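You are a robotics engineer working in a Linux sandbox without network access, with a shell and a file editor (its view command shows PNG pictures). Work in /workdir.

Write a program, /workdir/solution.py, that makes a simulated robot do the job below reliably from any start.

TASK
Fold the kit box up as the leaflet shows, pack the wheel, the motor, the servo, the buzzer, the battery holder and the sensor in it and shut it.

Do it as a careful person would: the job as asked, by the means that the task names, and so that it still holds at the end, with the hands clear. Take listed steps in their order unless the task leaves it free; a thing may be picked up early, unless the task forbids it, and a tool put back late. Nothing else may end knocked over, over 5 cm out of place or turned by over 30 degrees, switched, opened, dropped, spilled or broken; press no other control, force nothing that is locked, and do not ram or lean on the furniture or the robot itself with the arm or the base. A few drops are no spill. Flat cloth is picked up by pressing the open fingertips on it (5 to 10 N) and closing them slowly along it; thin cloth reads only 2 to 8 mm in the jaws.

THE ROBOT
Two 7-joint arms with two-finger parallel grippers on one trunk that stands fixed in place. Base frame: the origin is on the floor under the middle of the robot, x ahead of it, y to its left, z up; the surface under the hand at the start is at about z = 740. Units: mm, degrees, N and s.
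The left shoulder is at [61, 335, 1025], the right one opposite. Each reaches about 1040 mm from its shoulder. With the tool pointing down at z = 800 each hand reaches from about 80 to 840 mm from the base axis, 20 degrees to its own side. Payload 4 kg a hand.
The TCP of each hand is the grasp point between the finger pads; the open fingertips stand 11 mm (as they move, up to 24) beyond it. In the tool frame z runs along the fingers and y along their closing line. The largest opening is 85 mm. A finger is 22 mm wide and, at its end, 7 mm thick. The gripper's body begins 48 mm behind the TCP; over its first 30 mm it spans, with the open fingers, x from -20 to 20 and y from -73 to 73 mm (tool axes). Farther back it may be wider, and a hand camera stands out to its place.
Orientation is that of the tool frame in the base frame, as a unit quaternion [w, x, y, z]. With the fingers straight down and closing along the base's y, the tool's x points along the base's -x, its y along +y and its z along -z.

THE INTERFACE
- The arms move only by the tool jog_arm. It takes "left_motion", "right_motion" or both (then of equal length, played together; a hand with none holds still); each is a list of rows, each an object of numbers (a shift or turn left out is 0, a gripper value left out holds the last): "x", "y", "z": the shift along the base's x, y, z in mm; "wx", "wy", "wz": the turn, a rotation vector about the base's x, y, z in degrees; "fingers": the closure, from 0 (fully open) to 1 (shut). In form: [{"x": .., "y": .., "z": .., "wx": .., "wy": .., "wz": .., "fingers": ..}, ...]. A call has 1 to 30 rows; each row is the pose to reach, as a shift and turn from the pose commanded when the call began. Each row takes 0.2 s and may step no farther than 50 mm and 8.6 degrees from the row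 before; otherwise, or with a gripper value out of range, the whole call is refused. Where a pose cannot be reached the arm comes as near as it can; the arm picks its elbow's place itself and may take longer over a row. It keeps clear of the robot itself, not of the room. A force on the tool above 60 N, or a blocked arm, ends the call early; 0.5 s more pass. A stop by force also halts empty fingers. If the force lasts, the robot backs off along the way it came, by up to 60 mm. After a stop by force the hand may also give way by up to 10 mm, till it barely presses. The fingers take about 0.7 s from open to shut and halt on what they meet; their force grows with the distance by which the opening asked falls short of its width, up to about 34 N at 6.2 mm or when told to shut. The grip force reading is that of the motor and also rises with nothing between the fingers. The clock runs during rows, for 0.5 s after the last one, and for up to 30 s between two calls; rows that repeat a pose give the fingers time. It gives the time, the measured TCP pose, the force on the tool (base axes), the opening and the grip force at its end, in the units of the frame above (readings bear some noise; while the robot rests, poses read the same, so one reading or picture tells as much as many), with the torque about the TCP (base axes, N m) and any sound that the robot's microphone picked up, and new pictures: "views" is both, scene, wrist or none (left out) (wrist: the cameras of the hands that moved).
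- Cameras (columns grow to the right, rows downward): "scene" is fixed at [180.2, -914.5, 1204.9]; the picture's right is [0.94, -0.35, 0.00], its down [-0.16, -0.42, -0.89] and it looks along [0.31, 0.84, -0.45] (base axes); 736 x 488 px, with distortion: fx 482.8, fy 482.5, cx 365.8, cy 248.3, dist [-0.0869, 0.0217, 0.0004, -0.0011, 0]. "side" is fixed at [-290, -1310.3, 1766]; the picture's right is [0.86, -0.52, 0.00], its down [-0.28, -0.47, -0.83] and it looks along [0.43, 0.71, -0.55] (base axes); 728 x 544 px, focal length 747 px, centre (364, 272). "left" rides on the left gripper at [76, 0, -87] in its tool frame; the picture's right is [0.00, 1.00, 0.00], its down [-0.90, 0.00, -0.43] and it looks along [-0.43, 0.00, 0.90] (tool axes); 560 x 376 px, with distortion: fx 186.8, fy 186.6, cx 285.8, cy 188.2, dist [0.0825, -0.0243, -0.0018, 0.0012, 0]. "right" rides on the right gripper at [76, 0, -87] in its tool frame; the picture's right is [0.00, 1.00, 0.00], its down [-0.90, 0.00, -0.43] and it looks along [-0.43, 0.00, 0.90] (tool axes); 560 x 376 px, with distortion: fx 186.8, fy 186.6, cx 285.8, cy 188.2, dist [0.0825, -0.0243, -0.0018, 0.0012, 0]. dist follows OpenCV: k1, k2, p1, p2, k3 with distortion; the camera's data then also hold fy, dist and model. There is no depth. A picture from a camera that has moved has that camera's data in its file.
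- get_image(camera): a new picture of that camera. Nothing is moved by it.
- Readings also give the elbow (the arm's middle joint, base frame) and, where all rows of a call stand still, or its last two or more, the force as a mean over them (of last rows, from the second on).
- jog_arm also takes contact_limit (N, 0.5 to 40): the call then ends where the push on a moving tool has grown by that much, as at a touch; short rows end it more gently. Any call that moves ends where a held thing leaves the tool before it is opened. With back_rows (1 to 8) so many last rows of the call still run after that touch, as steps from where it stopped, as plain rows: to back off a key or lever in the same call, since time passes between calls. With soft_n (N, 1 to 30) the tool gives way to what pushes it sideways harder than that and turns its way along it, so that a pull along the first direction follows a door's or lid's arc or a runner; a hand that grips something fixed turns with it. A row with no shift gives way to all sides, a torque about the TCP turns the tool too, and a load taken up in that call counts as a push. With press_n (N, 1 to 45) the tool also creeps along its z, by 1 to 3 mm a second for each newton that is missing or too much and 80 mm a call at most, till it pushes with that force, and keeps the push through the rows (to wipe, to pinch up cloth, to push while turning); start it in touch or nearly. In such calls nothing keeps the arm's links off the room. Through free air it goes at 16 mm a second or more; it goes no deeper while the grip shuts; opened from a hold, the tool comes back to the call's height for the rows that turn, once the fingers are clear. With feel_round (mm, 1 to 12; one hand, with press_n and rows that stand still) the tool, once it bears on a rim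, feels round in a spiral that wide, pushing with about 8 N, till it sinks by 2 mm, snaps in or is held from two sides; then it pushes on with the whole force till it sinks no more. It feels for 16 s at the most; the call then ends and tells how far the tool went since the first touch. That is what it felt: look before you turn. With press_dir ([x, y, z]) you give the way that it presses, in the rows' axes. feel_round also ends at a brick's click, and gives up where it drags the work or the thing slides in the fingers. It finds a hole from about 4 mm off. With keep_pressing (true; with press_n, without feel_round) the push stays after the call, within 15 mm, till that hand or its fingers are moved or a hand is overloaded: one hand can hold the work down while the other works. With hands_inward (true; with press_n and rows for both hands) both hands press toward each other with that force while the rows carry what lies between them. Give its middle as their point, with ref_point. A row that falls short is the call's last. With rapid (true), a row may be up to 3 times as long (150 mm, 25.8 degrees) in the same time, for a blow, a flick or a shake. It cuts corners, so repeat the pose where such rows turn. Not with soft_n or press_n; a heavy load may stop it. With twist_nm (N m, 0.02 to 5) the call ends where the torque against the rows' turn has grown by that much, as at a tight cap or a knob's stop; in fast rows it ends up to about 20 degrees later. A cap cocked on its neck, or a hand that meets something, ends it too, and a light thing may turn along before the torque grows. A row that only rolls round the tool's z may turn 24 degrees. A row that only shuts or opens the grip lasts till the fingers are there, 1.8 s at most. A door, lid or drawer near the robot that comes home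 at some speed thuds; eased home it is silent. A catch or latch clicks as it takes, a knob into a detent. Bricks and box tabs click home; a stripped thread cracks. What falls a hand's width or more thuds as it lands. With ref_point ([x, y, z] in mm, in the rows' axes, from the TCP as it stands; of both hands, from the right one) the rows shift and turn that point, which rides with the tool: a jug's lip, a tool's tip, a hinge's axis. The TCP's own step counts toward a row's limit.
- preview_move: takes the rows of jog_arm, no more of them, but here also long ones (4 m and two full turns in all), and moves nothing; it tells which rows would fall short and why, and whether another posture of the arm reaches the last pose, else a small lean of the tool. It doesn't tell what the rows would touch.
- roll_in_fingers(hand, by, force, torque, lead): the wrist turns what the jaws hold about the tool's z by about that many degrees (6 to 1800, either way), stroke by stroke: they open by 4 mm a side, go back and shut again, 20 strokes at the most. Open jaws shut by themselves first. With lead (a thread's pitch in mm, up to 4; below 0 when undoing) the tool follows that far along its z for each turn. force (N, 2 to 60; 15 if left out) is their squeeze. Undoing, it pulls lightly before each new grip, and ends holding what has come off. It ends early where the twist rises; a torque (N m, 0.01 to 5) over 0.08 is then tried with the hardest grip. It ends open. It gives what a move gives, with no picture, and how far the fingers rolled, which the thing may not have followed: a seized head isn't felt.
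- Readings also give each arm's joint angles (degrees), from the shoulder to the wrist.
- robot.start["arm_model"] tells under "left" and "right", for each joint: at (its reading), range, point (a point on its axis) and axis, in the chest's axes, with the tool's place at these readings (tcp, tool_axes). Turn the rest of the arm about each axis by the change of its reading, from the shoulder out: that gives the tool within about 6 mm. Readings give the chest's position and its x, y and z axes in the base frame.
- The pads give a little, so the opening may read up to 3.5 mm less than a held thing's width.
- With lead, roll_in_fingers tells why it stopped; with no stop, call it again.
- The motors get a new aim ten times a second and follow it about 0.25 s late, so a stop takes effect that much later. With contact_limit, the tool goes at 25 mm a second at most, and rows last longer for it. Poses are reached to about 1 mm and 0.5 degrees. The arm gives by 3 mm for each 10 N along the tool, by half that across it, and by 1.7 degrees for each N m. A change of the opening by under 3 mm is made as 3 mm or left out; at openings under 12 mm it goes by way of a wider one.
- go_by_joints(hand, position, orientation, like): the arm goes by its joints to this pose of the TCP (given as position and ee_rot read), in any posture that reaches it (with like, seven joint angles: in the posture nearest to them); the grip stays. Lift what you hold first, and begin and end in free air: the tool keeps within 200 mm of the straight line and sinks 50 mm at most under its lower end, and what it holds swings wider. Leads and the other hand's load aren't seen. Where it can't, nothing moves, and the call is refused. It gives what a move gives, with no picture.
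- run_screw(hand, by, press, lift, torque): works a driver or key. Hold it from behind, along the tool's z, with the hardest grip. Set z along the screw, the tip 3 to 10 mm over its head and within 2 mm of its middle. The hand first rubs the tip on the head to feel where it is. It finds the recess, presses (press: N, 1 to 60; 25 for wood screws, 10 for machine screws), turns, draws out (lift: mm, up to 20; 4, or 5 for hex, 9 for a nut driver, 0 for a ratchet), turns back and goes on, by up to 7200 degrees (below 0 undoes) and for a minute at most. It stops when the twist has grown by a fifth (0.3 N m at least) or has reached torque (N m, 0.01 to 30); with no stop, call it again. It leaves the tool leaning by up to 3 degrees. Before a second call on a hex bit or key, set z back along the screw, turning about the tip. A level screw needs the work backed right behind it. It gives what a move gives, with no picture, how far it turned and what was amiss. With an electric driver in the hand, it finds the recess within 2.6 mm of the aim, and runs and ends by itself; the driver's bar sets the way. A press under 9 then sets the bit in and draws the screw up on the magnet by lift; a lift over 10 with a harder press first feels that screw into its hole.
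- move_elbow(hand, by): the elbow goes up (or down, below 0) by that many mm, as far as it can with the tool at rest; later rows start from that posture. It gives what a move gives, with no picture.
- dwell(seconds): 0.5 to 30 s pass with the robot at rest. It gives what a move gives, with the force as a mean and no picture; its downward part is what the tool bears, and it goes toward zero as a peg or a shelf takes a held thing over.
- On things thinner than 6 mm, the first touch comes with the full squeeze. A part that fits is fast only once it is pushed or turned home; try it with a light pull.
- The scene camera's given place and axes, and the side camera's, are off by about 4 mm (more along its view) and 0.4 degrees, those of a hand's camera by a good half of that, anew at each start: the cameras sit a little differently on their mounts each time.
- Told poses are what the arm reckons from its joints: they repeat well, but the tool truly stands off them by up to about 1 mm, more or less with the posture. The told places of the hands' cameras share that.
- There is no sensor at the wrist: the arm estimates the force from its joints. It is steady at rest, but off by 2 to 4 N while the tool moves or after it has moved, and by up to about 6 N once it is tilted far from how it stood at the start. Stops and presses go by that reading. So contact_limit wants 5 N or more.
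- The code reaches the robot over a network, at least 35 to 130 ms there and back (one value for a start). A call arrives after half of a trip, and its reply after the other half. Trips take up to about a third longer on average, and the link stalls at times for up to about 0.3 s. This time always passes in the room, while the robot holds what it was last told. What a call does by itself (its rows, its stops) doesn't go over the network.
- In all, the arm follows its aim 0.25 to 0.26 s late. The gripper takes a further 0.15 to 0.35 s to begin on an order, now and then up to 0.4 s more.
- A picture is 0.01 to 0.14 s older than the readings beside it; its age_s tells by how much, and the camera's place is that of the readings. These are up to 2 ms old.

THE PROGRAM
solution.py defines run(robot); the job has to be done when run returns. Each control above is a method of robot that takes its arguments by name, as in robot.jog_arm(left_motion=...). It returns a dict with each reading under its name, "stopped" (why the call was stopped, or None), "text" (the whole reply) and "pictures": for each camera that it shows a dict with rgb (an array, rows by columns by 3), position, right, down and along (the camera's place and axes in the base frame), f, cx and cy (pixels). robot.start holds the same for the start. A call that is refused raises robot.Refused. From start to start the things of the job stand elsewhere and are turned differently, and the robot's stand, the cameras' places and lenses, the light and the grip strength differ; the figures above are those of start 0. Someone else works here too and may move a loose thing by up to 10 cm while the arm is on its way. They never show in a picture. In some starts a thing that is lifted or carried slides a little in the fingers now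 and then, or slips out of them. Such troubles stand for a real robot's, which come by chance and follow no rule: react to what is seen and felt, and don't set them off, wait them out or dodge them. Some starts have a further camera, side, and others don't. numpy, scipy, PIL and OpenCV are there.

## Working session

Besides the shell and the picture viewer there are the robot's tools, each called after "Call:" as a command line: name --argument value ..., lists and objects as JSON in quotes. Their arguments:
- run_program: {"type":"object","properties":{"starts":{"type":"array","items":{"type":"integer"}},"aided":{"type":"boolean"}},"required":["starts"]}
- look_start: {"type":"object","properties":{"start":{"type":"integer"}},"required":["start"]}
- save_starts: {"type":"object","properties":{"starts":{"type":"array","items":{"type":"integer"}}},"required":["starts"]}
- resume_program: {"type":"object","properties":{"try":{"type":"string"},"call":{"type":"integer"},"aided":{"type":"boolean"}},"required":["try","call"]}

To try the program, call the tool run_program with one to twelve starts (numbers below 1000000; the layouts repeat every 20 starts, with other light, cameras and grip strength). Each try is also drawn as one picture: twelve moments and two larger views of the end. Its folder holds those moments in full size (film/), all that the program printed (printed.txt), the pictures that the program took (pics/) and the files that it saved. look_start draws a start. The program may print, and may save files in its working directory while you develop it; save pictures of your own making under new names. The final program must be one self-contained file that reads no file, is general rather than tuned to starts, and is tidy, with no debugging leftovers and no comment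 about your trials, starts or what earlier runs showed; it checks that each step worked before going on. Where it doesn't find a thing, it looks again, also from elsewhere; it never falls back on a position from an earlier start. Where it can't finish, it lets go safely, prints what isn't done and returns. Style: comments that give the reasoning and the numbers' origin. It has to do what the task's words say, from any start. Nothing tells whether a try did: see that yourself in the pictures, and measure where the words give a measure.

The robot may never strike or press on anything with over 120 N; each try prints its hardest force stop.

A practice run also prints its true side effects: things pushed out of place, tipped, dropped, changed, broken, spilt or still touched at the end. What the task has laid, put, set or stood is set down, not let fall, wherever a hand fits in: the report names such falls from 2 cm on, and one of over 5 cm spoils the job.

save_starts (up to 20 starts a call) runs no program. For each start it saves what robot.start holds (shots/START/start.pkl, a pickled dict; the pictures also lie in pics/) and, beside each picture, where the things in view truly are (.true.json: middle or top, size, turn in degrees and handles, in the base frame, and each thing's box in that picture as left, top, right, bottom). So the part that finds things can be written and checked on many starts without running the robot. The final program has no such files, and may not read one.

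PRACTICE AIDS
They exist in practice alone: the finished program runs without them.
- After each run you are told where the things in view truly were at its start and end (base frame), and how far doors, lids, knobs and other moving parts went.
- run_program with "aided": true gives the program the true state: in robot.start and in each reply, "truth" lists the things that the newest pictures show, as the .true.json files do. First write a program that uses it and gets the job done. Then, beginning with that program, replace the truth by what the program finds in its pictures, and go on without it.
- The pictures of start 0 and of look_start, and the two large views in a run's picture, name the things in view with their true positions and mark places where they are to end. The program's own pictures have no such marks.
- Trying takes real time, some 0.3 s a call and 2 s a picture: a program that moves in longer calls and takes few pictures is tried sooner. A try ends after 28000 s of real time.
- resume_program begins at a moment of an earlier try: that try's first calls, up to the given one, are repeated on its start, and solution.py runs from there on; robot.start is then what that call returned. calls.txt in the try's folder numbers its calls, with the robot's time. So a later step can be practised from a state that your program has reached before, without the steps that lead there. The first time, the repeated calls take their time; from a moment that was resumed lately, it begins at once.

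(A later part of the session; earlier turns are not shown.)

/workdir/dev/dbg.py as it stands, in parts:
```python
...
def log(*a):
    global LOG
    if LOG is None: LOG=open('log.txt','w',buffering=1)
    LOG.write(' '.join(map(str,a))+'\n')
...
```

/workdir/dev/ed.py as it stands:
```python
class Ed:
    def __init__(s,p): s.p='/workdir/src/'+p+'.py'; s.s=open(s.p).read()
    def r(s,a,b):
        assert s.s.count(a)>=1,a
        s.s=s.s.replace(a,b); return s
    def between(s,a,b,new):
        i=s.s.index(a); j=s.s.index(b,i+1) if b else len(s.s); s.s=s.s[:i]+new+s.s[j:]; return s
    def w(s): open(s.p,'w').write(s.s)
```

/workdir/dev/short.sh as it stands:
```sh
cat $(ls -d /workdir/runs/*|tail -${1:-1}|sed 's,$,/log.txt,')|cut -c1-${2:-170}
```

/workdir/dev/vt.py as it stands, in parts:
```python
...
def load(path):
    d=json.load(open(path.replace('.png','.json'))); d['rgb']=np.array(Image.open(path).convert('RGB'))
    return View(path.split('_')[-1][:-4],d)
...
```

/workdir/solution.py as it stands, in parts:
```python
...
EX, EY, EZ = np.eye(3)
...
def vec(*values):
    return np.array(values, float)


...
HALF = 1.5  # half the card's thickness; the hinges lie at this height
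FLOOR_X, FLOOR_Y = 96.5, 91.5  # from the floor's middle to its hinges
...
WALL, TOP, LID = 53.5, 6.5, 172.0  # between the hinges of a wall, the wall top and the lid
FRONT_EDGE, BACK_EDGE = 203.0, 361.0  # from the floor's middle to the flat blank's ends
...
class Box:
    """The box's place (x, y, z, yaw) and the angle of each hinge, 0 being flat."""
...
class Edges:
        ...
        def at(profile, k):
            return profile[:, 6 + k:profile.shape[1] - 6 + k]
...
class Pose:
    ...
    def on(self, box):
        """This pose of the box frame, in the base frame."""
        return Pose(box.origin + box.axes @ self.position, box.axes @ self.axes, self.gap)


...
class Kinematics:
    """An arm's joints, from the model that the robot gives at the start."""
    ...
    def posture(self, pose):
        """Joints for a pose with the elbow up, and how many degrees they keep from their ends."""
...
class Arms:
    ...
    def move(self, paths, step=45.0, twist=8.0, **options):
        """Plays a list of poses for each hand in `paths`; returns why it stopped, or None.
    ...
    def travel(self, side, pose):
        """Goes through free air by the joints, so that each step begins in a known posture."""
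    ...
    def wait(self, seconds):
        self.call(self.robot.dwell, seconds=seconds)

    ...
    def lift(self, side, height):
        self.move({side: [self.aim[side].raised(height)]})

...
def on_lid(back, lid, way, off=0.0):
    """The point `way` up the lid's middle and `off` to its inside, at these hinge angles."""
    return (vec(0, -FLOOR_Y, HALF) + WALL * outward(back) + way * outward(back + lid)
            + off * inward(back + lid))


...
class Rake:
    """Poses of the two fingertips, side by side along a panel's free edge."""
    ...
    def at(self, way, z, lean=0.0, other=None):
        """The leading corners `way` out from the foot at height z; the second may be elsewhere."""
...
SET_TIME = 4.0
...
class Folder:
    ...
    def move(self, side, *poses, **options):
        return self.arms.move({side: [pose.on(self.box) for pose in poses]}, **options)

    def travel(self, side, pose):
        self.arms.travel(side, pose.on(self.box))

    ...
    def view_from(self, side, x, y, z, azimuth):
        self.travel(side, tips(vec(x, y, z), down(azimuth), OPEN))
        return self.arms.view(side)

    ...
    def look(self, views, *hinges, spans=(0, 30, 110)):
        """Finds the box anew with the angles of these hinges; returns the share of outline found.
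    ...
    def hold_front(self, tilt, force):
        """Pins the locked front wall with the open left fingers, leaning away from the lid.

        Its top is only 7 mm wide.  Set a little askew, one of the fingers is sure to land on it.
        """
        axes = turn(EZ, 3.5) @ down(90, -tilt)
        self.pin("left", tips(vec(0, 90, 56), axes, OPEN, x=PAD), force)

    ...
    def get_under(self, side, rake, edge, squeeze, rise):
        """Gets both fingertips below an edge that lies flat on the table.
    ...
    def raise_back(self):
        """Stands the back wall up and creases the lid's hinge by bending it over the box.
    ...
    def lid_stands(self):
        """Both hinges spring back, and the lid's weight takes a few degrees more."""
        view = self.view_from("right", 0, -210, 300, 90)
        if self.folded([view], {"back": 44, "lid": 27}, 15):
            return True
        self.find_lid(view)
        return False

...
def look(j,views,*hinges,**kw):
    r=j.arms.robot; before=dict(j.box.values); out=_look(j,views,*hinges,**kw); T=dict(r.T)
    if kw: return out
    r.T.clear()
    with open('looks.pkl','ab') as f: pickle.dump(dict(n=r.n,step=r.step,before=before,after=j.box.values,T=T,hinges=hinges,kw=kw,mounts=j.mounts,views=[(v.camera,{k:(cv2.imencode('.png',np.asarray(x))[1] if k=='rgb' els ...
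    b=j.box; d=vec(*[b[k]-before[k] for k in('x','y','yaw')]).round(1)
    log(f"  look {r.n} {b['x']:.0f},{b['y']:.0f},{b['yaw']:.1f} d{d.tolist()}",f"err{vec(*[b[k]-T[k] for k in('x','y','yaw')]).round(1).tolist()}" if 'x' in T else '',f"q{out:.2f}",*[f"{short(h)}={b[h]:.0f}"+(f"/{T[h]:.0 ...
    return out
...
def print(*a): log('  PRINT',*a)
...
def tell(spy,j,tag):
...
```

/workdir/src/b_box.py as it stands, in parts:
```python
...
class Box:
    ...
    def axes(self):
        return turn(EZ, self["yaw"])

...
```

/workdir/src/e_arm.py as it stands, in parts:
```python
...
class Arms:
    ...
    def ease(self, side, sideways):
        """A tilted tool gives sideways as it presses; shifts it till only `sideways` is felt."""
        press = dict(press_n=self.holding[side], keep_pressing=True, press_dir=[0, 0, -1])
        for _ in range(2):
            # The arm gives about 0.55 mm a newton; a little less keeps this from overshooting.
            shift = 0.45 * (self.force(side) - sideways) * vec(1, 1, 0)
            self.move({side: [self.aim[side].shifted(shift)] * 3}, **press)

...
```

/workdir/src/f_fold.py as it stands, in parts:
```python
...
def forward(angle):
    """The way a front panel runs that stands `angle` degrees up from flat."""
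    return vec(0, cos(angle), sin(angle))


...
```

```bash
cd /workdir && sed -n '240,258p' runs/097_start1001/calls.txt | cut -c1-120; cp runs/091_start1001/states.pkl runs/097_start1001/; bash dev/bk2.sh 097_start1001 247 252 'j.arms.aim["right"]=j.arms.pose("right").opened(85); j.hold_front=lambda *a:None; mv=j.move; log(j.box["back"],j.box["lid"])
        def move(side,*poses,**o):
            for p in poses:
                mv(side,p,**o)
                if o.get("step",0)<30: tell(spy,j,p.position.round())
        j.move=move; j.raise_back(); log(j.lid_stands())' >/dev/null
```

```text
240 521.3 s jog_arm
241 522.1 s jog_arm
242 523.5 s jog_arm
243 526.7 s go_by_joints
244 527.5 s jog_arm
245 528.4 s go_by_joints
246 529.2 s jog_arm
247 529.4 s get_image
248 533.0 s go_by_joints
249 533.8 s jog_arm
250 534.9 s jog_arm
251 536.7 s jog_arm
252 537.9 s jog_arm
253 539.1 s jog_arm
254 542.9 s go_by_joints
255 543.7 s jog_arm
256 550.4 s jog_arm
257 551.8 s jog_arm
258 556.0 s jog_armresume at call 205
```

```bash
cd /workdir && sed -i 's/Spy(robot,252)/Spy(robot,253)/' solution.py
```

```text
(no output)
```

Call:
resume_program --try "097_start1001" --call 253 --aided true

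```text
start 1001: the program ran to its end; ended at 584 s after 59 calls; force stops 0; side effects: kit box front is still touched; kit box roll is still touched; picture: runs/098_start1001/film.png
truly, at the start (base frame, mm): kit box middle [423.0, -122.0, 741.0], turned 162.0 degrees; wheel middle [346.0, 313.0, 758.0], turned 53.0 degrees; kit box inside top [422.0, -124.0, 743.0], turned 162.0 degrees; motor middle [420.0, 260.0, 760.0], turned 145.0 degrees; servo middle [468.0, 323.0, 759.0], turned 140.0 degrees; buzzer middle [396.0, 381.0, 758.0], turned 138.0 degrees; battery holder middle [498.0, 202.0, 758.0], turned 141.0 degrees; sensor middle [545.0, 266.0, 758.0], turned 146.0 degrees; goods board middle [451.0, 287.0, 744.0], turned 53.0 degrees; kit box right side middle [305.0, -85.0, 741.0], turned to 0.0 degrees (shut 90.0, open 0.0); kit box right front ear middle [341.0, 27.0, 741.0], turned to -0.0 degrees (shut 90.0, open 0.0); kit box front wall middle [459.0, -9.0, 741.0], turned to -0.0 degrees (shut 90.0, open 0.0); kit box wall top middle [468.0, 19.0, 741.0], turned to -0.0 degrees (shut 90.0, open 0.0); kit box inner wall middle [476.0, 47.0, 741.0], turned to -0.0 degrees (shut 90.0, open 0.0); kit box right back ear middle [270.0, -197.0, 741.0], turned to 0.0 degrees (shut 90.0, open 0.0); kit box back wall middle [387.0, -235.0, 741.0], turned to -0.0 degrees (shut 90.0, open 0.0)
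truly, at the end (base frame, mm): kit box middle [443.0, -137.0, 741.0], turned 170.0 degrees; wheel middle [346.0, 313.0, 758.0], turned 53.0 degrees; kit box inside top [443.0, -138.0, 743.0], turned 170.0 degrees; motor middle [420.0, 260.0, 760.0], turned 145.0 degrees; servo middle [468.0, 323.0, 759.0], turned 140.0 degrees; buzzer middle [396.0, 381.0, 758.0], turned 138.0 degrees; battery holder middle [498.0, 202.0, 758.0], turned 141.0 degrees; sensor middle [545.0, 266.0, 758.0], turned 146.0 degrees; kit box wall top middle [459.0, -49.0, 794.0], turned to 94.9 degrees (shut 90.0, open 0.0); kit box front wall middle [459.0, -46.0, 768.0], turned to 89.5 degrees (shut 90.0, open 0.0); kit box inner wall middle [458.0, -53.0, 768.0], turned to 84.3 degrees (shut 90.0, open 0.0); kit box right side middle [348.0, -119.0, 768.0], turned to 89.8 degrees (shut 90.0, open 0.0); kit box left side middle [538.0, -154.0, 768.0], turned to 89.8 degrees (shut 90.0, open 0.0); kit box right back ear middle [361.0, -211.0, 768.0], turned to 90.7 degrees (shut 90.0, open 0.0); kit box left back ear middle [494.0, -235.0, 768.0], turned to 90.3 degrees (shut 90.0, open 0.0); kit box back wall middle [422.0, -253.0, 743.0], turned to 2.2 degrees (shut 90.0, open 0.0)
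truly, parts that move: kit box right side turns from 90 (shut) to 0 (open) degrees: 0 at the start, 0 to 89.8 on the way, 89.8 at the end; kit box right front ear turns from 90 (shut) to 0 (open) degrees: -0 at the start, -0 to -0 on the way, -0 at the end; kit box front wall turns from 90 (shut) to 0 (open) degrees: -0 at the start, -0 to 90.5 on the way, 89.5 at the end; kit box wall top turns from 90 (shut) to 0 (open) degrees: -0 at the start, -0 to 94.9 on the way, 94.9 at the end; kit box inner wall turns from 90 (shut) to 0 (open) degrees: -0 at the start, -0 to 88.8 on the way, 84.3 at the end; kit box right back ear turns from 90 (shut) to 0 (open) degrees: 0 at the start, 0 to 90.7 on the way, 90.7 at the end; kit box back wall turns from 90 (shut) to 0 (open) degrees: -0 at the start, -0 to 2.5 on the way, 2.2 at the end; kit box lid flap turns from 90 (shut) to 0 (open) degrees: 0.1 at the start, 0.1 to 2.7 on the way, 1.2 at the end
```

```bash
cd /workdir && bash dev/short.sh 1 135
```

```text
0.21608270966608542 21.711996802986565
259 [   0. -374.   59.] back 2 lid 17.4 flap 1.4 box [443.0, -136.0, 741.0] 170.0 0 [[1, -2, 0], [-2, 1, 30]] off [-0.0, 0.0, 0.0] [-0.
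263 [   0. -348.   80.] back 3 lid 22.5 flap 1.4 box [443.0, -136.0, 741.0] 170.0 0 [[-1, -4, -3], [-2, 1, 30]] off [0.0, 0.0, 1.0] [-0
267 [   0. -316.  141.] back 10 lid 31.2 flap 1.4 box [443.0, -136.0, 742.0] 170.0 0 [[1, -2, -4], [-2, 2, 30]] off [-0.0, 0.0, 0.0] [-
271 [   0. -270.  193.] back 17 lid 41.7 flap 1.4 box [443.0, -136.0, 744.0] 170.0 1 [[0, -5, -3], [-2, 2, 30]] off [-0.0, -0.0, 1.0] [
275 [   0. -212.  231.] back 24 lid 52.1 flap 1.7 box [443.0, -136.0, 745.0] 170.0 3 [[-1, -5, -3], [-1, 4, 29]] off [-0.0, 0.0, 0.0] [
279 [   0. -147.  253.] back 26 lid 67.9 flap 1.8 box [443.0, -136.0, 745.0] 170.0 2 [[0, -4, -1], [-1, 3, 28]] off [-0.0, 1.0, 1.0] [-
283 [   0. -106.  259.] back 2 lid 17.9 flap None box [443.0, -137.0, 741.0] 170.0 0 [[-1, -3, -1], [-2, 2, 29]] off [-0.0, 0.0, 1.0] [
287 [  0. -56. 251.] back None lid None flap None box [443.0, -137.0, 741.0] 170.0 0 [[-1, -3, -1], [-1, 2, 29]] off [-0.0, 0.0, 0.0] [
291 [  0. -10. 230.] back None lid None flap None box [443.0, -137.0, 741.0] 170.0 0 [[1, -3, -1], [-2, 2, 29]] off [-1.0, 0.0, 0.0] [0
295 [  0.  29. 197.] back None lid None flap None box [443.0, -137.0, 741.0] 170.0 0 [[-1, -3, -1], [-2, 2, 29]] off [-1.0, 0.0, 1.0] [
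299 [  0.  56. 163.] back None lid None flap None box [443.0, -137.0, 741.0] 170.0 0 [[1, -2, 0], [-2, 2, 29]] off [-0.0, 0.0, -0.0] [0
  look 312 443,-137,-10.0 d[0.1, 0.6, -0.3] err[-0.3, 0.4, 0.0] q0.96 back=4/2 lid=16/18
  look 312 443,-137,-10.0 d[-0.0, 0.0, 0.0]  q0.97 back=5 lid=15
False
```

```bash
cd /workdir && python3 - <<'P'
import sys; sys.path.insert(0,'dev')
from ed import Ed
e=Ed('f_fold')
e.between('    def raise_back(self):','    def lid_stands(self):','''    def raise_back(self):
        """Stands the back wall up and creases the lid's hinge by bending it over the box.

        Pushed square at its end, the strip bends the lid's hinge only a fifth less than the
        wall's.  A push or a drag along it would make that hinge give first.  So the fingers lean
        till they lie along the card, and they never slide towards the hinges.
        """
        rake, length = Rake(vec(0, 0, 0), -EY, EX), BACK_EDGE - FLOOR_Y - WALL
        self.hold_front(35, 30)
        _, y, z = on_lid(self.box["back"], self.box["lid"], length) - vec(0, -FLOOR_Y, HALF)
        at_end = partial(rake.under, FLOOR_Y, FLOOR_Y + np.hypot(y, z) - 0.5)
        if z < 45:
            self.look([self.view_from("right", 0, -220, 170, 90)])
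            self.travel("right", rake.at(BACK_EDGE + 7, 110))
            self.get_under("right", rake, BACK_EDGE, 5, 12)
            now, deep = 10, 12
            carry = [at_end(3, 5, 10, 4), at_end(6, 15, 11, 3), at_end(now, 25, deep, 2)]
        else:
            # An earlier try has left the edge in the air, and the lid's hinge may be limp.
            now, deep = np.degrees(np.arctan2(z, -y)), 40
            self.travel("right", at_end(now, 38, -60, -30))
            carry = [at_end(now, 38, deep, -20)]
        carry += [at_end(angle, lean, deep, 0) for angle, lean in (
            (20, 38), (35, 45), (50, 38), (65, 25), (80, 15)) if angle > now]

        def over(lid):
            _, y, z = on_lid(90, lid, np.interp(lid, [0, 58], [length - deep, 200]), -HALF)
            return rake.at(-y, z, np.interp(lid, [15, 45], [15, 25]))
        self.move("right", *carry, step=12, twist=4)
        # At 58 degrees the flap's edge has come up to the holding hand.
        self.move("right", *map(over, (0, 15, 30, 45, 58)), step=15)
        self.arms.wait(SET_TIME)
        self.move("right", *map(over, (45, 30, 15, 0)),
                  *(at_end(angle, 10, deep + 10, 0) for angle in (80, 70, 60)),
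                  at_end(60, 10, -40, -30), step=35)
        self.arms.lift("right", 50)

''')
e.w()
P
./mk src/[a-z]_*.py; python3 - <<'P'
import pickle, numpy as np
exec(open('/workdir/solution.py').read())
import glob
st=pickle.load(open(sorted(glob.glob('/workdir/shots/*/start.pkl'))[0],'rb'))
k=Kinematics(st,'right'); rake=Rake(vec(0,0,0),-EY,EX); at_end=partial(rake.under,FLOOR_Y,BACK_EDGE-.5)
for x in (350,400,470):
  for y in (-220,-130):
    for yaw in (-14,10):
        b=Box(x,y,yaw); print(x,y,yaw,[round(k.posture(at_end(a,l,12,0).on(b))[1]) for a,l in ((3,5),(10,25),(20,25),(20,38),(35,25),(35,45),(50,38),(65,25),(80,15))], k.posture(at_end(35,45,12,0).on(b))[0].round())
P
grep -h "look" runs/090_*/log.txt 2>/dev/null | head -1
```

```text
350 -220 -14 [18, 17, 20, 14, 25, 15, 23, 26, 25] [-69.  37.  -0. 106. -25.  77. 160.]
350 -220 10 [32, 20, 22, 19, 25, 20, 24, 35, 38] [-48.  49.  -0.  78. -22.  92. 155.]
350 -130 -14 [5, 13, 16, 11, 16, 14, 19, 18, 22] [-64.  31.  -0. 122. -30.  68. 161.]
350 -130 10 [31, 23, 25, 20, 30, 21, 28, 38, 35] [-41.  43.  -0.  93. -27.  83. 154.]
400 -220 -14 [23, 21, 25, 18, 31, 20, 28, 32, 31] [-63.  39.  -0. 102. -28.  78. 155.]
400 -220 10 [36, 24, 26, 23, 29, 21, 27, 37, 44] [-44.  53.  -0.  69. -25.  96. 150.]
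400 -130 -14 [12, 19, 21, 16, 22, 18, 24, 24, 29] [-57.  33.  -0. 117. -34.  68. 157.]
400 -130 10 [40, 27, 30, 24, 34, 26, 32, 43, 43] [-37.  47.  -0.  84. -29.  86. 149.]
470 -220 -14 [33, 29, 32, 25, 38, 26, 35, 41, 42] [-56.  42.  -0.  95. -32.  79. 149.]
470 -220 10 [41, 30, 32, 23, 35, 15, 22, 33, 40] [-40.  61.  -0.  53. -28. 102. 143.]
470 -130 -14 [23, 28, 30, 23, 31, 25, 33, 34, 39] [-49.  36.  -0. 109. -38.  70. 150.]
470 -130 10 [48, 33, 36, 31, 40, 26, 31, 39, 44] [-33.  53.  -0.  69. -31.  91. 142.]
```

```bash
cd /workdir && cat > dev/bk3.sh <<'E'
# bk3.sh run look_n call prelude : whole raise_back with a reading at each slow waypoint
bash /workdir/dev/bk2.sh $1 $2 $3 "$4"'; mv=j.move
        def move(side,*poses,**o):
            if o.get("step") not in (12,15): return mv(side,*poses,**o)
            for p in poses:
                mv(side,p,**o)
                if p.position[2]>60: tell(spy,j,p.position[1:].round())
        j.move=move; j.raise_back(); log(j.lid_stands())' >/dev/null
E
bash dev/bk3.sh 097_start1001 247 253 'j.arms.aim["right"]=j.arms.pose("right").opened(85); j.hold_front=lambda *a:None'
```

```text
resume at call 205
```

Call:
resume_program --try "097_start1001" --call 253 --aided true

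```text
start 1001: the program ran to its end; ended at 580 s after 49 calls; force stops 0; side effects: kit box front is still touched; kit box roll is still touched; picture: runs/099_start1001/film.png
truly, at the start (base frame, mm): kit box middle [423.0, -122.0, 741.0], turned 162.0 degrees; wheel middle [346.0, 313.0, 758.0], turned 53.0 degrees; kit box inside top [422.0, -124.0, 743.0], turned 162.0 degrees; motor middle [420.0, 260.0, 760.0], turned 145.0 degrees; servo middle [468.0, 323.0, 759.0], turned 140.0 degrees; buzzer middle [396.0, 381.0, 758.0], turned 138.0 degrees; battery holder middle [498.0, 202.0, 758.0], turned 141.0 degrees; sensor middle [545.0, 266.0, 758.0], turned 146.0 degrees; goods board middle [451.0, 287.0, 744.0], turned 53.0 degrees; kit box right side middle [305.0, -85.0, 741.0], turned to 0.0 degrees (shut 90.0, open 0.0); kit box right front ear middle [341.0, 27.0, 741.0], turned to -0.0 degrees (shut 90.0, open 0.0); kit box front wall middle [459.0, -9.0, 741.0], turned to -0.0 degrees (shut 90.0, open 0.0); kit box wall top middle [468.0, 19.0, 741.0], turned to -0.0 degrees (shut 90.0, open 0.0); kit box inner wall middle [476.0, 47.0, 741.0], turned to -0.0 degrees (shut 90.0, open 0.0); kit box right back ear middle [270.0, -197.0, 741.0], turned to 0.0 degrees (shut 90.0, open 0.0); kit box back wall middle [387.0, -235.0, 741.0], turned to -0.0 degrees (shut 90.0, open 0.0)
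truly, at the end (base frame, mm): kit box middle [443.0, -137.0, 741.0], turned 170.0 degrees; wheel middle [346.0, 313.0, 758.0], turned 53.0 degrees; kit box inside top [443.0, -138.0, 743.0], turned 170.0 degrees; motor middle [420.0, 260.0, 760.0], turned 145.0 degrees; servo middle [468.0, 323.0, 759.0], turned 140.0 degrees; buzzer middle [396.0, 381.0, 758.0], turned 138.0 degrees; battery holder middle [498.0, 202.0, 758.0], turned 141.0 degrees; sensor middle [545.0, 266.0, 758.0], turned 146.0 degrees; kit box wall top middle [459.0, -50.0, 794.0], turned to 94.8 degrees (shut 90.0, open 0.0); kit box front wall middle [459.0, -46.0, 768.0], turned to 89.5 degrees (shut 90.0, open 0.0); kit box inner wall middle [458.0, -53.0, 768.0], turned to 84.4 degrees (shut 90.0, open 0.0); kit box right side middle [348.0, -119.0, 768.0], turned to 89.8 degrees (shut 90.0, open 0.0); kit box left side middle [538.0, -154.0, 768.0], turned to 89.8 degrees (shut 90.0, open 0.0); kit box right back ear middle [361.0, -211.0, 768.0], turned to 90.7 degrees (shut 90.0, open 0.0); kit box left back ear middle [494.0, -235.0, 768.0], turned to 90.3 degrees (shut 90.0, open 0.0); kit box back wall middle [422.0, -253.0, 743.0], turned to 3.4 degrees (shut 90.0, open 0.0)
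truly, parts that move: kit box right side turns from 90 (shut) to 0 (open) degrees: 0 at the start, 0 to 89.8 on the way, 89.8 at the end; kit box right front ear turns from 90 (shut) to 0 (open) degrees: -0 at the start, -0 to -0 on the way, -0 at the end; kit box front wall turns from 90 (shut) to 0 (open) degrees: -0 at the start, -0 to 90.1 on the way, 89.5 at the end; kit box wall top turns from 90 (shut) to 0 (open) degrees: -0 at the start, -0 to 94.8 on the way, 94.8 at the end; kit box inner wall turns from 90 (shut) to 0 (open) degrees: -0 at the start, -0 to 85.9 on the way, 84.4 at the end; kit box right back ear turns from 90 (shut) to 0 (open) degrees: 0 at the start, 0 to 90.7 on the way, 90.7 at the end; kit box back wall turns from 90 (shut) to 0 (open) degrees: -0 at the start, -0 to 4.2 on the way, 3.4 at the end; kit box left side turns from 90 (shut) to 0 (open) degrees: 89.8 at the start, 89.8 to 89.8 on the way, 89.8 at the end
```

```bash
cd /workdir && bash dev/short.sh 1 115; bash dev/bk3.sh 091_start1001 221 227 'j.hold_front=lambda *a:None; j.get_under=lambda *a:None; tr=j.travel; lk=j.look; vf=j.view_from; j.look=lambda *a:setattr(j,"look",lk); j.view_from=lambda *a:setattr(j,"view_from",vf); j.travel=lambda *a:setattr(j,"travel",tr)'
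```

```text
260 [-332.   63.] back 1 lid 23.3 flap 1.4 box [443.0, -136.0, 741.0] 170.0 0 [[-1, -5, -2], [-2, 1, 30]] off [-0.0
264 [-297.  126.] back 10 lid 32.0 flap 1.4 box [443.0, -136.0, 742.0] 170.0 0 [[0, -1, -4], [-2, 2, 30]] off [-0.0
268 [-253.  176.] back 18 lid 41.6 flap -0.8 box [443.0, -136.0, 744.0] 170.0 2 [[0, -5, -4], [-1, 2, 30]] off [-0.
272 [-202.  212.] back 26 lid 51.6 flap -0.8 box [443.0, -136.0, 746.0] 170.0 3 [[-1, -4, -2], [0, 4, 29]] off [-0.
276 [-141.  233.] back 29 lid 66.8 flap 0.0 box [443.0, -136.0, 745.0] 170.0 2 [[0, -5, -1], [0, 3, 29]] off [-1.0,
280 [-107.  239.] back 27 lid 76.8 flap 0.7 box [443.0, -137.0, 744.0] 170.0 2 [[-2, -4, 0], [-1, 2, 29]] off [-0.0
284 [-59. 239.] back None lid None flap None box [443.0, -137.0, 741.0] 170.0 0 [[-1, -3, -1], [-1, 1, 29]] off [-0
288 [-13. 226.] back None lid None flap None box [443.0, -137.0, 741.0] 170.0 0 [[-1, -2, -2], [-1, 1, 28]] off [-1
292 [ 30. 199.] back None lid None flap None box [443.0, -137.0, 741.0] 170.0 0 [[0, -2, -3], [-1, 1, 30]] off [-1.
296 [ 63. 168.] back None lid None flap None box [443.0, -137.0, 741.0] 170.0 0 [[-1, -2, -1], [-1, 1, 30]] off [-0
  look 302 442,-137,-10.1 d[-0.2, 0.5, -0.4] err[-0.7, 0.3, -0.1] q0.96 back=5/3 lid=25/77
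  look 302 442,-137,-10.1 d[-0.0, 0.0, 0.0]  q0.96 back=6 lid=25
Falseresume at call 205
```

Call:
resume_program --try "091_start1001" --call 227 --aided true

```text
start 1001: the program ran to its end; ended at 531 s after 49 calls; force stops 0; side effects: kit box roll is still touched; kit box inner is still touched; picture: runs/100_start1001/film.png
truly, at the start (base frame, mm): kit box middle [423.0, -122.0, 741.0], turned 162.0 degrees; wheel middle [346.0, 313.0, 758.0], turned 53.0 degrees; kit box inside top [422.0, -124.0, 743.0], turned 162.0 degrees; motor middle [420.0, 260.0, 760.0], turned 145.0 degrees; servo middle [468.0, 323.0, 759.0], turned 140.0 degrees; buzzer middle [396.0, 381.0, 758.0], turned 138.0 degrees; battery holder middle [498.0, 202.0, 758.0], turned 141.0 degrees; sensor middle [545.0, 266.0, 758.0], turned 146.0 degrees; goods board middle [451.0, 287.0, 744.0], turned 53.0 degrees; kit box right side middle [305.0, -85.0, 741.0], turned to 0.0 degrees (shut 90.0, open 0.0); kit box right front ear middle [341.0, 27.0, 741.0], turned to -0.0 degrees (shut 90.0, open 0.0); kit box front wall middle [459.0, -9.0, 741.0], turned to -0.0 degrees (shut 90.0, open 0.0); kit box wall top middle [468.0, 19.0, 741.0], turned to -0.0 degrees (shut 90.0, open 0.0); kit box inner wall middle [476.0, 47.0, 741.0], turned to -0.0 degrees (shut 90.0, open 0.0); kit box right back ear middle [270.0, -197.0, 741.0], turned to 0.0 degrees (shut 90.0, open 0.0); kit box back wall middle [387.0, -235.0, 741.0], turned to -0.0 degrees (shut 90.0, open 0.0)
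truly, at the end (base frame, mm): kit box middle [440.0, -136.0, 742.0], turned 169.0 degrees; wheel middle [346.0, 313.0, 758.0], turned 53.0 degrees; kit box inside top [440.0, -138.0, 743.0], turned 169.0 degrees; motor middle [420.0, 260.0, 760.0], turned 145.0 degrees; servo middle [468.0, 323.0, 759.0], turned 140.0 degrees; buzzer middle [396.0, 381.0, 758.0], turned 138.0 degrees; battery holder middle [498.0, 202.0, 758.0], turned 141.0 degrees; sensor middle [545.0, 266.0, 758.0], turned 146.0 degrees; kit box wall top middle [457.0, -49.0, 794.0], turned to 91.4 degrees (shut 90.0, open 0.0); kit box inner wall middle [456.0, -53.0, 768.0], turned to 87.9 degrees (shut 90.0, open 0.0); kit box front wall middle [458.0, -46.0, 768.0], turned to 89.5 degrees (shut 90.0, open 0.0); kit box lid flap middle [405.0, -320.0, 966.0], turned to -0.2 degrees (shut 90.0, open 0.0); kit box left side middle [535.0, -154.0, 769.0], turned to 89.8 degrees (shut 90.0, open 0.0); kit box right side middle [345.0, -118.0, 769.0], turned to 89.4 degrees (shut 90.0, open 0.0); kit box left back ear middle [490.0, -235.0, 769.0], turned to 90.3 degrees (shut 90.0, open 0.0); kit box right back ear middle [358.0, -210.0, 769.0], turned to 90.7 degrees (shut 90.0, open 0.0)
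truly, parts that move: kit box right side turns from 90 (shut) to 0 (open) degrees: 0 at the start, 0 to 89.4 on the way, 89.4 at the end; kit box right front ear turns from 90 (shut) to 0 (open) degrees: -0 at the start, -0 to -0 on the way, -0 at the end; kit box front wall turns from 90 (shut) to 0 (open) degrees: -0 at the start, -0 to 90.5 on the way, 89.5 at the end; kit box wall top turns from 90 (shut) to 0 (open) degrees: -0 at the start, -0 to 91.4 on the way, 91.4 at the end; kit box inner wall turns from 90 (shut) to 0 (open) degrees: -0 at the start, -0 to 88.8 on the way, 87.9 at the end; kit box right back ear turns from 90 (shut) to 0 (open) degrees: 0 at the start, 0 to 90.7 on the way, 90.7 at the end; kit box back wall turns from 90 (shut) to 0 (open) degrees: -0 at the start, -0 to 90.5 on the way, 44.2 at the end; kit box lid flap turns from 90 (shut) to 0 (open) degrees: 0.1 at the start, -3.1 to 2.7 on the way, -0.2 at the end
```

```bash
cd /workdir && bash dev/short.sh 1 115
```

```text
234 [-352.   86.] back 14 lid 9.3 flap 1.4 box [444.0, -138.0, 744.0] 171.0 2 [[-1, -2, -3], [2, 2, 28]] off [0.0, 
238 [-319.  147.] back 26 lid 13.9 flap 2.4 box [444.0, -137.0, 748.0] 170.0 4 [[0, -4, -2], [2, 4, 28]] off [0.0, 
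242 [-273.  200.] back 41 lid 14.0 flap 2.7 box [444.0, -137.0, 749.0] 170.0 5 [[1, -3, -4], [3, 3, 28]] off [-0.0,
246 [-215.  240.] back 57 lid 12.4 flap 2.5 box [443.0, -137.0, 749.0] 170.0 5 [[0, -4, -3], [3, 3, 28]] off [-0.0,
250 [-149.  263.] back 72 lid 11.8 flap 2.5 box [443.0, -137.0, 748.0] 170.0 4 [[0, -4, -2], [3, 3, 30]] off [-0.0,
254 [-107.  267.] back 82 lid 11.3 flap 2.4 box [442.0, -137.0, 748.0] 170.0 4 [[0, -3, -1], [3, 2, 29]] off [0.0, 
258 [-54. 259.] back 93 lid 11.1 flap 2.4 box [442.0, -137.0, 745.0] 170.0 3 [[-1, -4, -1], [3, 2, 30]] off [-0.0, 
262 [ -6. 237.] back 93 lid 27.0 flap 2.3 box [442.0, -137.0, 745.0] 170.0 2 [[-2, -2, -1], [4, 1, 29]] off [0.0, 0
266 [ 35. 204.] back 92 lid 42.6 flap 2.3 box [441.0, -137.0, 745.0] 170.0 2 [[0, -4, 0], [4, 1, 29]] off [-0.0, 0.
270 [ 63. 168.] back 92 lid 56.3 flap -3.1 box [441.0, -137.0, 744.0] 169.0 2 [[-1, -4, 2], [4, 1, 28]] off [-0.0, 
  look 276 440,-139,-10.6 d[-0.0, -0.1, 0.0] err[-0.4, -3.4, 0.4] q0.94 back=48/44 lid=25/28
True
```

```bash
cd /workdir && python3 - <<'P'
import sys; sys.path.insert(0,'dev')
from ed import Ed
e=Ed('f_fold')
e.r('''        self.hold_front(35, 30)
        _, y, z = on_lid(self.box["back"], self.box["lid"], length)''','''        self.hold_front(35, 30)
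        # The holding hand leans 4 N against the box's tipping forward.
        self.arms.ease("left", 4 * self.box.axes[:, 1])
        _, y, z = on_lid(self.box["back"], self.box["lid"], length)''')
e.r('''            # An earlier try has left the edge in the air, and the lid's hinge may be limp.
            now, deep = np.degrees(np.arctan2(z, -y)), 40''','''            # An earlier try has left the edge in the air, where it is seen less surely.
            now, deep = np.degrees(np.arctan2(z, -y)), 25''')
e.w()
P
bash dev/bk2.sh 091_start1001 221 227 'j.arms.ease("left", 4*j.box.axes[:,1]); tell(spy,j,0)
        j.move("right", *(at_end(*row) for row in ((3,5,10,4),(6,15,11,3),(10,25,12,2),(20,38,12,0),(35,45,12,0),(50,38,12,0))), step=12, twist=4); tell(spy,j,50)
        j.move("right", at_end(65,25,12,0), step=12, twist=4); tell(spy,j,65)
        j.move("right", at_end(65,25,-30,0), step=35); j.arms.lift("right",50); log(j.lid_stands(), j.box["back"], j.box["lid"]); tell(spy,j,"rest"); j.release(); mv=j.move
        def move(side,*poses,**o):
            if o.get("step") not in (12,15): return mv(side,*poses,**o)
            for p in poses:
                mv(side,p,**o)
                if p.position[2]>60: tell(spy,j,p.position[1:].round())
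        j.move=move; j.do("back", j.raise_back, j.lid_stands); tell(spy,j,"end")' >/dev/null
```

```text
resume at call 205
```

Call:
resume_program --try "091_start1001" --call 227 --aided true

```text
start 1001: the program ran to its end; ended at 596 s after 98 calls; force stops 0; side effects: kit box front is still touched; kit box roll is still touched; picture: runs/101_start1001/film.png
truly, at the start (base frame, mm): kit box middle [423.0, -122.0, 741.0], turned 162.0 degrees; wheel middle [346.0, 313.0, 758.0], turned 53.0 degrees; kit box inside top [422.0, -124.0, 743.0], turned 162.0 degrees; motor middle [420.0, 260.0, 760.0], turned 145.0 degrees; servo middle [468.0, 323.0, 759.0], turned 140.0 degrees; buzzer middle [396.0, 381.0, 758.0], turned 138.0 degrees; battery holder middle [498.0, 202.0, 758.0], turned 141.0 degrees; sensor middle [545.0, 266.0, 758.0], turned 146.0 degrees; goods board middle [451.0, 287.0, 744.0], turned 53.0 degrees; kit box right side middle [305.0, -85.0, 741.0], turned to 0.0 degrees (shut 90.0, open 0.0); kit box right front ear middle [341.0, 27.0, 741.0], turned to -0.0 degrees (shut 90.0, open 0.0); kit box front wall middle [459.0, -9.0, 741.0], turned to -0.0 degrees (shut 90.0, open 0.0); kit box wall top middle [468.0, 19.0, 741.0], turned to -0.0 degrees (shut 90.0, open 0.0); kit box inner wall middle [476.0, 47.0, 741.0], turned to -0.0 degrees (shut 90.0, open 0.0); kit box right back ear middle [270.0, -197.0, 741.0], turned to 0.0 degrees (shut 90.0, open 0.0); kit box back wall middle [387.0, -235.0, 741.0], turned to -0.0 degrees (shut 90.0, open 0.0)
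truly, at the end (base frame, mm): kit box middle [444.0, -138.0, 741.0], turned 170.0 degrees; wheel middle [346.0, 313.0, 758.0], turned 53.0 degrees; kit box inside top [444.0, -140.0, 743.0], turned 170.0 degrees; motor middle [420.0, 260.0, 760.0], turned 145.0 degrees; servo middle [468.0, 323.0, 759.0], turned 140.0 degrees; buzzer middle [396.0, 381.0, 758.0], turned 138.0 degrees; battery holder middle [498.0, 202.0, 758.0], turned 141.0 degrees; sensor middle [545.0, 266.0, 758.0], turned 146.0 degrees; kit box wall top middle [459.0, -52.0, 794.0], turned to 93.0 degrees (shut 90.0, open 0.0); kit box inner wall middle [459.0, -55.0, 768.0], turned to 86.2 degrees (shut 90.0, open 0.0); kit box front wall middle [460.0, -48.0, 768.0], turned to 90.5 degrees (shut 90.0, open 0.0); kit box lid flap middle [411.0, -320.0, 966.0], turned to -0.3 degrees (shut 90.0, open 0.0); kit box right side middle [349.0, -121.0, 768.0], turned to 89.6 degrees (shut 90.0, open 0.0); kit box left side middle [539.0, -155.0, 768.0], turned to 89.8 degrees (shut 90.0, open 0.0); kit box right back ear middle [362.0, -213.0, 768.0], turned to 90.7 degrees (shut 90.0, open 0.0); kit box left back ear middle [495.0, -237.0, 768.0], turned to 90.3 degrees (shut 90.0, open 0.0)
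truly, parts that move: kit box right side turns from 90 (shut) to 0 (open) degrees: 0 at the start, 0 to 89.6 on the way, 89.6 at the end; kit box right front ear turns from 90 (shut) to 0 (open) degrees: -0 at the start, -0 to -0 on the way, -0 at the end; kit box front wall turns from 90 (shut) to 0 (open) degrees: -0 at the start, -0 to 90.5 on the way, 90.5 at the end; kit box wall top turns from 90 (shut) to 0 (open) degrees: -0 at the start, -0 to 93 on the way, 93 at the end; kit box inner wall turns from 90 (shut) to 0 (open) degrees: -0 at the start, -0 to 88.8 on the way, 86.2 at the end; kit box right back ear turns from 90 (shut) to 0 (open) degrees: 0 at the start, 0 to 90.7 on the way, 90.7 at the end; kit box back wall turns from 90 (shut) to 0 (open) degrees: -0 at the start, -0 to 90.5 on the way, 44.5 at the end; kit box lid flap turns from 90 (shut) to 0 (open) degrees: 0.1 at the start, -1.6 to 2.6 on the way, -0.3 at the end
```

```bash
cd /workdir && bash dev/short.sh 1 115
```

```text
232 0 back 1 lid 2.3 flap 0.1 box [444.0, -138.0, 741.0] 171.0 0 [[-5, -11, 1], [1, 3, 31]] off [-1.0, -4.0, 1.0] [
236 50 back 40 lid 13.9 flap 2.6 box [444.0, -138.0, 745.0] 170.0 2 [[1, -4, -4], [3, 4, 29]] off [-1.0, 0.0, 0.0] 
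240 65 back 56 lid 12.7 flap 2.5 box [444.0, -138.0, 744.0] 170.0 1 [[-1, -3, -2], [4, 2, 28]] off [-0.0, 0.0, 0.0]
  look 245 442,-138,-9.7 d[-1.9, 1.3, -0.8] err[-0.5, -0.4, 0.3] q0.97 back=10/7 lid=-6/13 (inner 88)
  look 245 442,-138,-9.7 d[-0.0, -0.0, -0.0]  q0.97 back=10 lid=-7
False 10.302040444744994 -6.577489063865056
248 rest back None lid None flap None box [443.0, -138.0, 741.0] 170.0 0 [[-1, -2, -3], [4, 2, 30]] off [-0.0, 0.0,
  STOP 249 stopped in row 3 (left hand): the held thing left the tool; the commanded pose is now the measured one
  look 256 443,-138,-9.8 d[0.2, 0.2, -0.1] err[-0.4, -0.2, 0.2] q0.86 (inner 88)
  look 267 443,-139,-9.8 d[0.2, -0.5, 0.0] err[-0.1, -0.7, 0.2] q0.97
  touch 271 -1.7 F9
280 [-352.   86.] back 20 lid 1.0 flap -0.4 box [444.0, -138.0, 741.0] 170.0 0 [[1, -3, -2], [-1, 4, 28]] off [0.0,
284 [-319.  147.] back 32 lid 4.7 flap 0.4 box [444.0, -138.0, 741.0] 170.0 0 [[-2, -2, -3], [-1, 4, 28]] off [0.0,
288 [-272.  200.] back 43 lid 8.2 flap 1.0 box [444.0, -138.0, 741.0] 170.0 0 [[-1, -2, -3], [-1, 4, 28]] off [-0.0
292 [-215.  240.] back 57 lid 10.7 flap 1.1 box [444.0, -138.0, 742.0] 170.0 0 [[0, -2, -3], [-1, 4, 28]] off [-0.0
296 [-149.  263.] back 72 lid 10.5 flap 1.2 box [444.0, -138.0, 741.0] 170.0 0 [[0, -3, -4], [-1, 4, 28]] off [0.0,
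300 [-107.  267.] back 82 lid 10.0 flap 1.2 box [444.0, -138.0, 741.0] 170.0 0 [[1, -4, -1], [-1, 4, 28]] off [1.0,
304 [-54. 259.] back 90 lid 14.0 flap 1.2 box [444.0, -138.0, 742.0] 170.0 0 [[-1, -4, -1], [-1, 4, 28]] off [0.0, 
308 [ -6. 237.] back 90 lid 29.1 flap 1.3 box [444.0, -138.0, 741.0] 170.0 0 [[0, -4, -2], [-1, 4, 29]] off [-1.0, 
312 [ 35. 204.] back 90 lid 44.1 flap 1.3 box [444.0, -138.0, 741.0] 170.0 0 [[-1, -4, -2], [-1, 4, 30]] off [-1.0,
316 [ 63. 168.] back 90 lid 57.1 flap -1.6 box [444.0, -138.0, 741.0] 170.0 0 [[0, -3, 3], [-1, 4, 30]] off [-0.0, 
  look 322 443,-140,-9.8 d[-0.0, -0.1, 0.0] err[-0.9, -1.6, 0.2] q0.94 back=47/44 lid=27/29
325 end back None lid None flap -0.3 box [444.0, -138.0, 741.0] 170.0 0 [[-1, -2, 0], [-1, 4, 30]] off [-0.0, -1.0,
```

```bash
cd /workdir && ./mkd && cat sm
```

```text
#!/usr/bin/env python3
# brief of the logs: only what is unusual
import sys,glob,re
n=sys.argv[1] if len(sys.argv)>1 else sorted(glob.glob('/workdir/runs/*'))[-1].split('/')[-1][:3]
for d in sorted(glob.glob(f'/workdir/runs/{n}*')):
    print('===',d.split('/')[-1]); step=''; last=None; oor=0
    for l in open(d+'/log.txt'):
        l=l.rstrip(); show=True
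        if l.startswith('#'):
            step=l.split()[1]; show='finished' in l
        elif l.startswith('  look'):
            m=re.search(r'd\[(.*?)\]',l); dd=list(map(float,m.group(1).split(','))); m=re.search(r'err\[(.*?)\]',l); e=list(map(float,m.group(1).split(','))) if m else [0]*3
            q=float(re.search(r'q([\d.]+)',l).group(1)); pairs=[(int(a),int(b)) for a,b in re.findall(r'=(-?\d+)/(-?\d+)',l)]; un=re.findall(r'\((\S+) (-?\d+)\)',l)
            usual=dict(top=(88,96),inner=(83,92),flap=(-12,64),lid=(20,34),back=(10,48),front=(20,91)); odd=[k for k,v in un if not(k.startswith('ear') and (-32<=int(v)<=0 or 82<=int(v)<=91) or k in usual and usual[k][0]<=int(v)<=usual[k][1] or k.startswith('wing') and 85<=int(v)<=95)]
            show=max(abs(e[0]),abs(e[1]))>3.5 or abs(e[2])>1.3 or q<.55 or any(abs(a-b)>9 and not(b>150 or b in range(55,60)) for a,b in pairs) or odd or (max(map(abs,dd[:2]))>6 and step not in('room','far','near'))
            l=re.sub(r' \((\S+) (-?\d+)\)',lambda m:m.group(0) if m.group(1) in odd else '',l)
        elif 'hardest press' in l: show=False
        elif l.startswith('  outline'): show=float(re.search(r'\] ([\d.]+)',l).group(1))<.9
        elif l.startswith('  see'):
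            m=re.search(r'r\d+ ([\d.]+) .*err\[(.*?)\]',l); show=not m or float(m.group(1))<.08 or max(abs(float(x)) for x in m.group(2).split(','))>5; l=re.sub(r"NONE \{.*'centre': (\[.*?\]).*'tilt': (\d+).*",r'NONE \1 tilt \2',l)
        elif l.startswith('  gap'): show=abs(float(l.split()[2])-dict(bat=34,mot=22,buz=30,sen=22,whe=50,ser=42).get(step[5:],0))>1.5
        elif 'STOP' in l: show=not('held thing' in l and not step.startswith('pack') or 'as much as was asked' in l and re.search(r'row 1[6-9]',l))
        elif 'out of reach' in l:
            oor+=1; show=last!=step; last=step; l=re.sub(r'out of reach.*?\(row \d+:','OOR',l).replace(' (1 is at the shoulder)','')
        elif 'click, click' in l or 'clicks 2' in l or re.search(r'pinched 9\.[0-5]',l) or re.match(r'0\.[7-9]\d+ ',l): show=False
        if show: print(f'[{step}]',l.strip()[:170])
```

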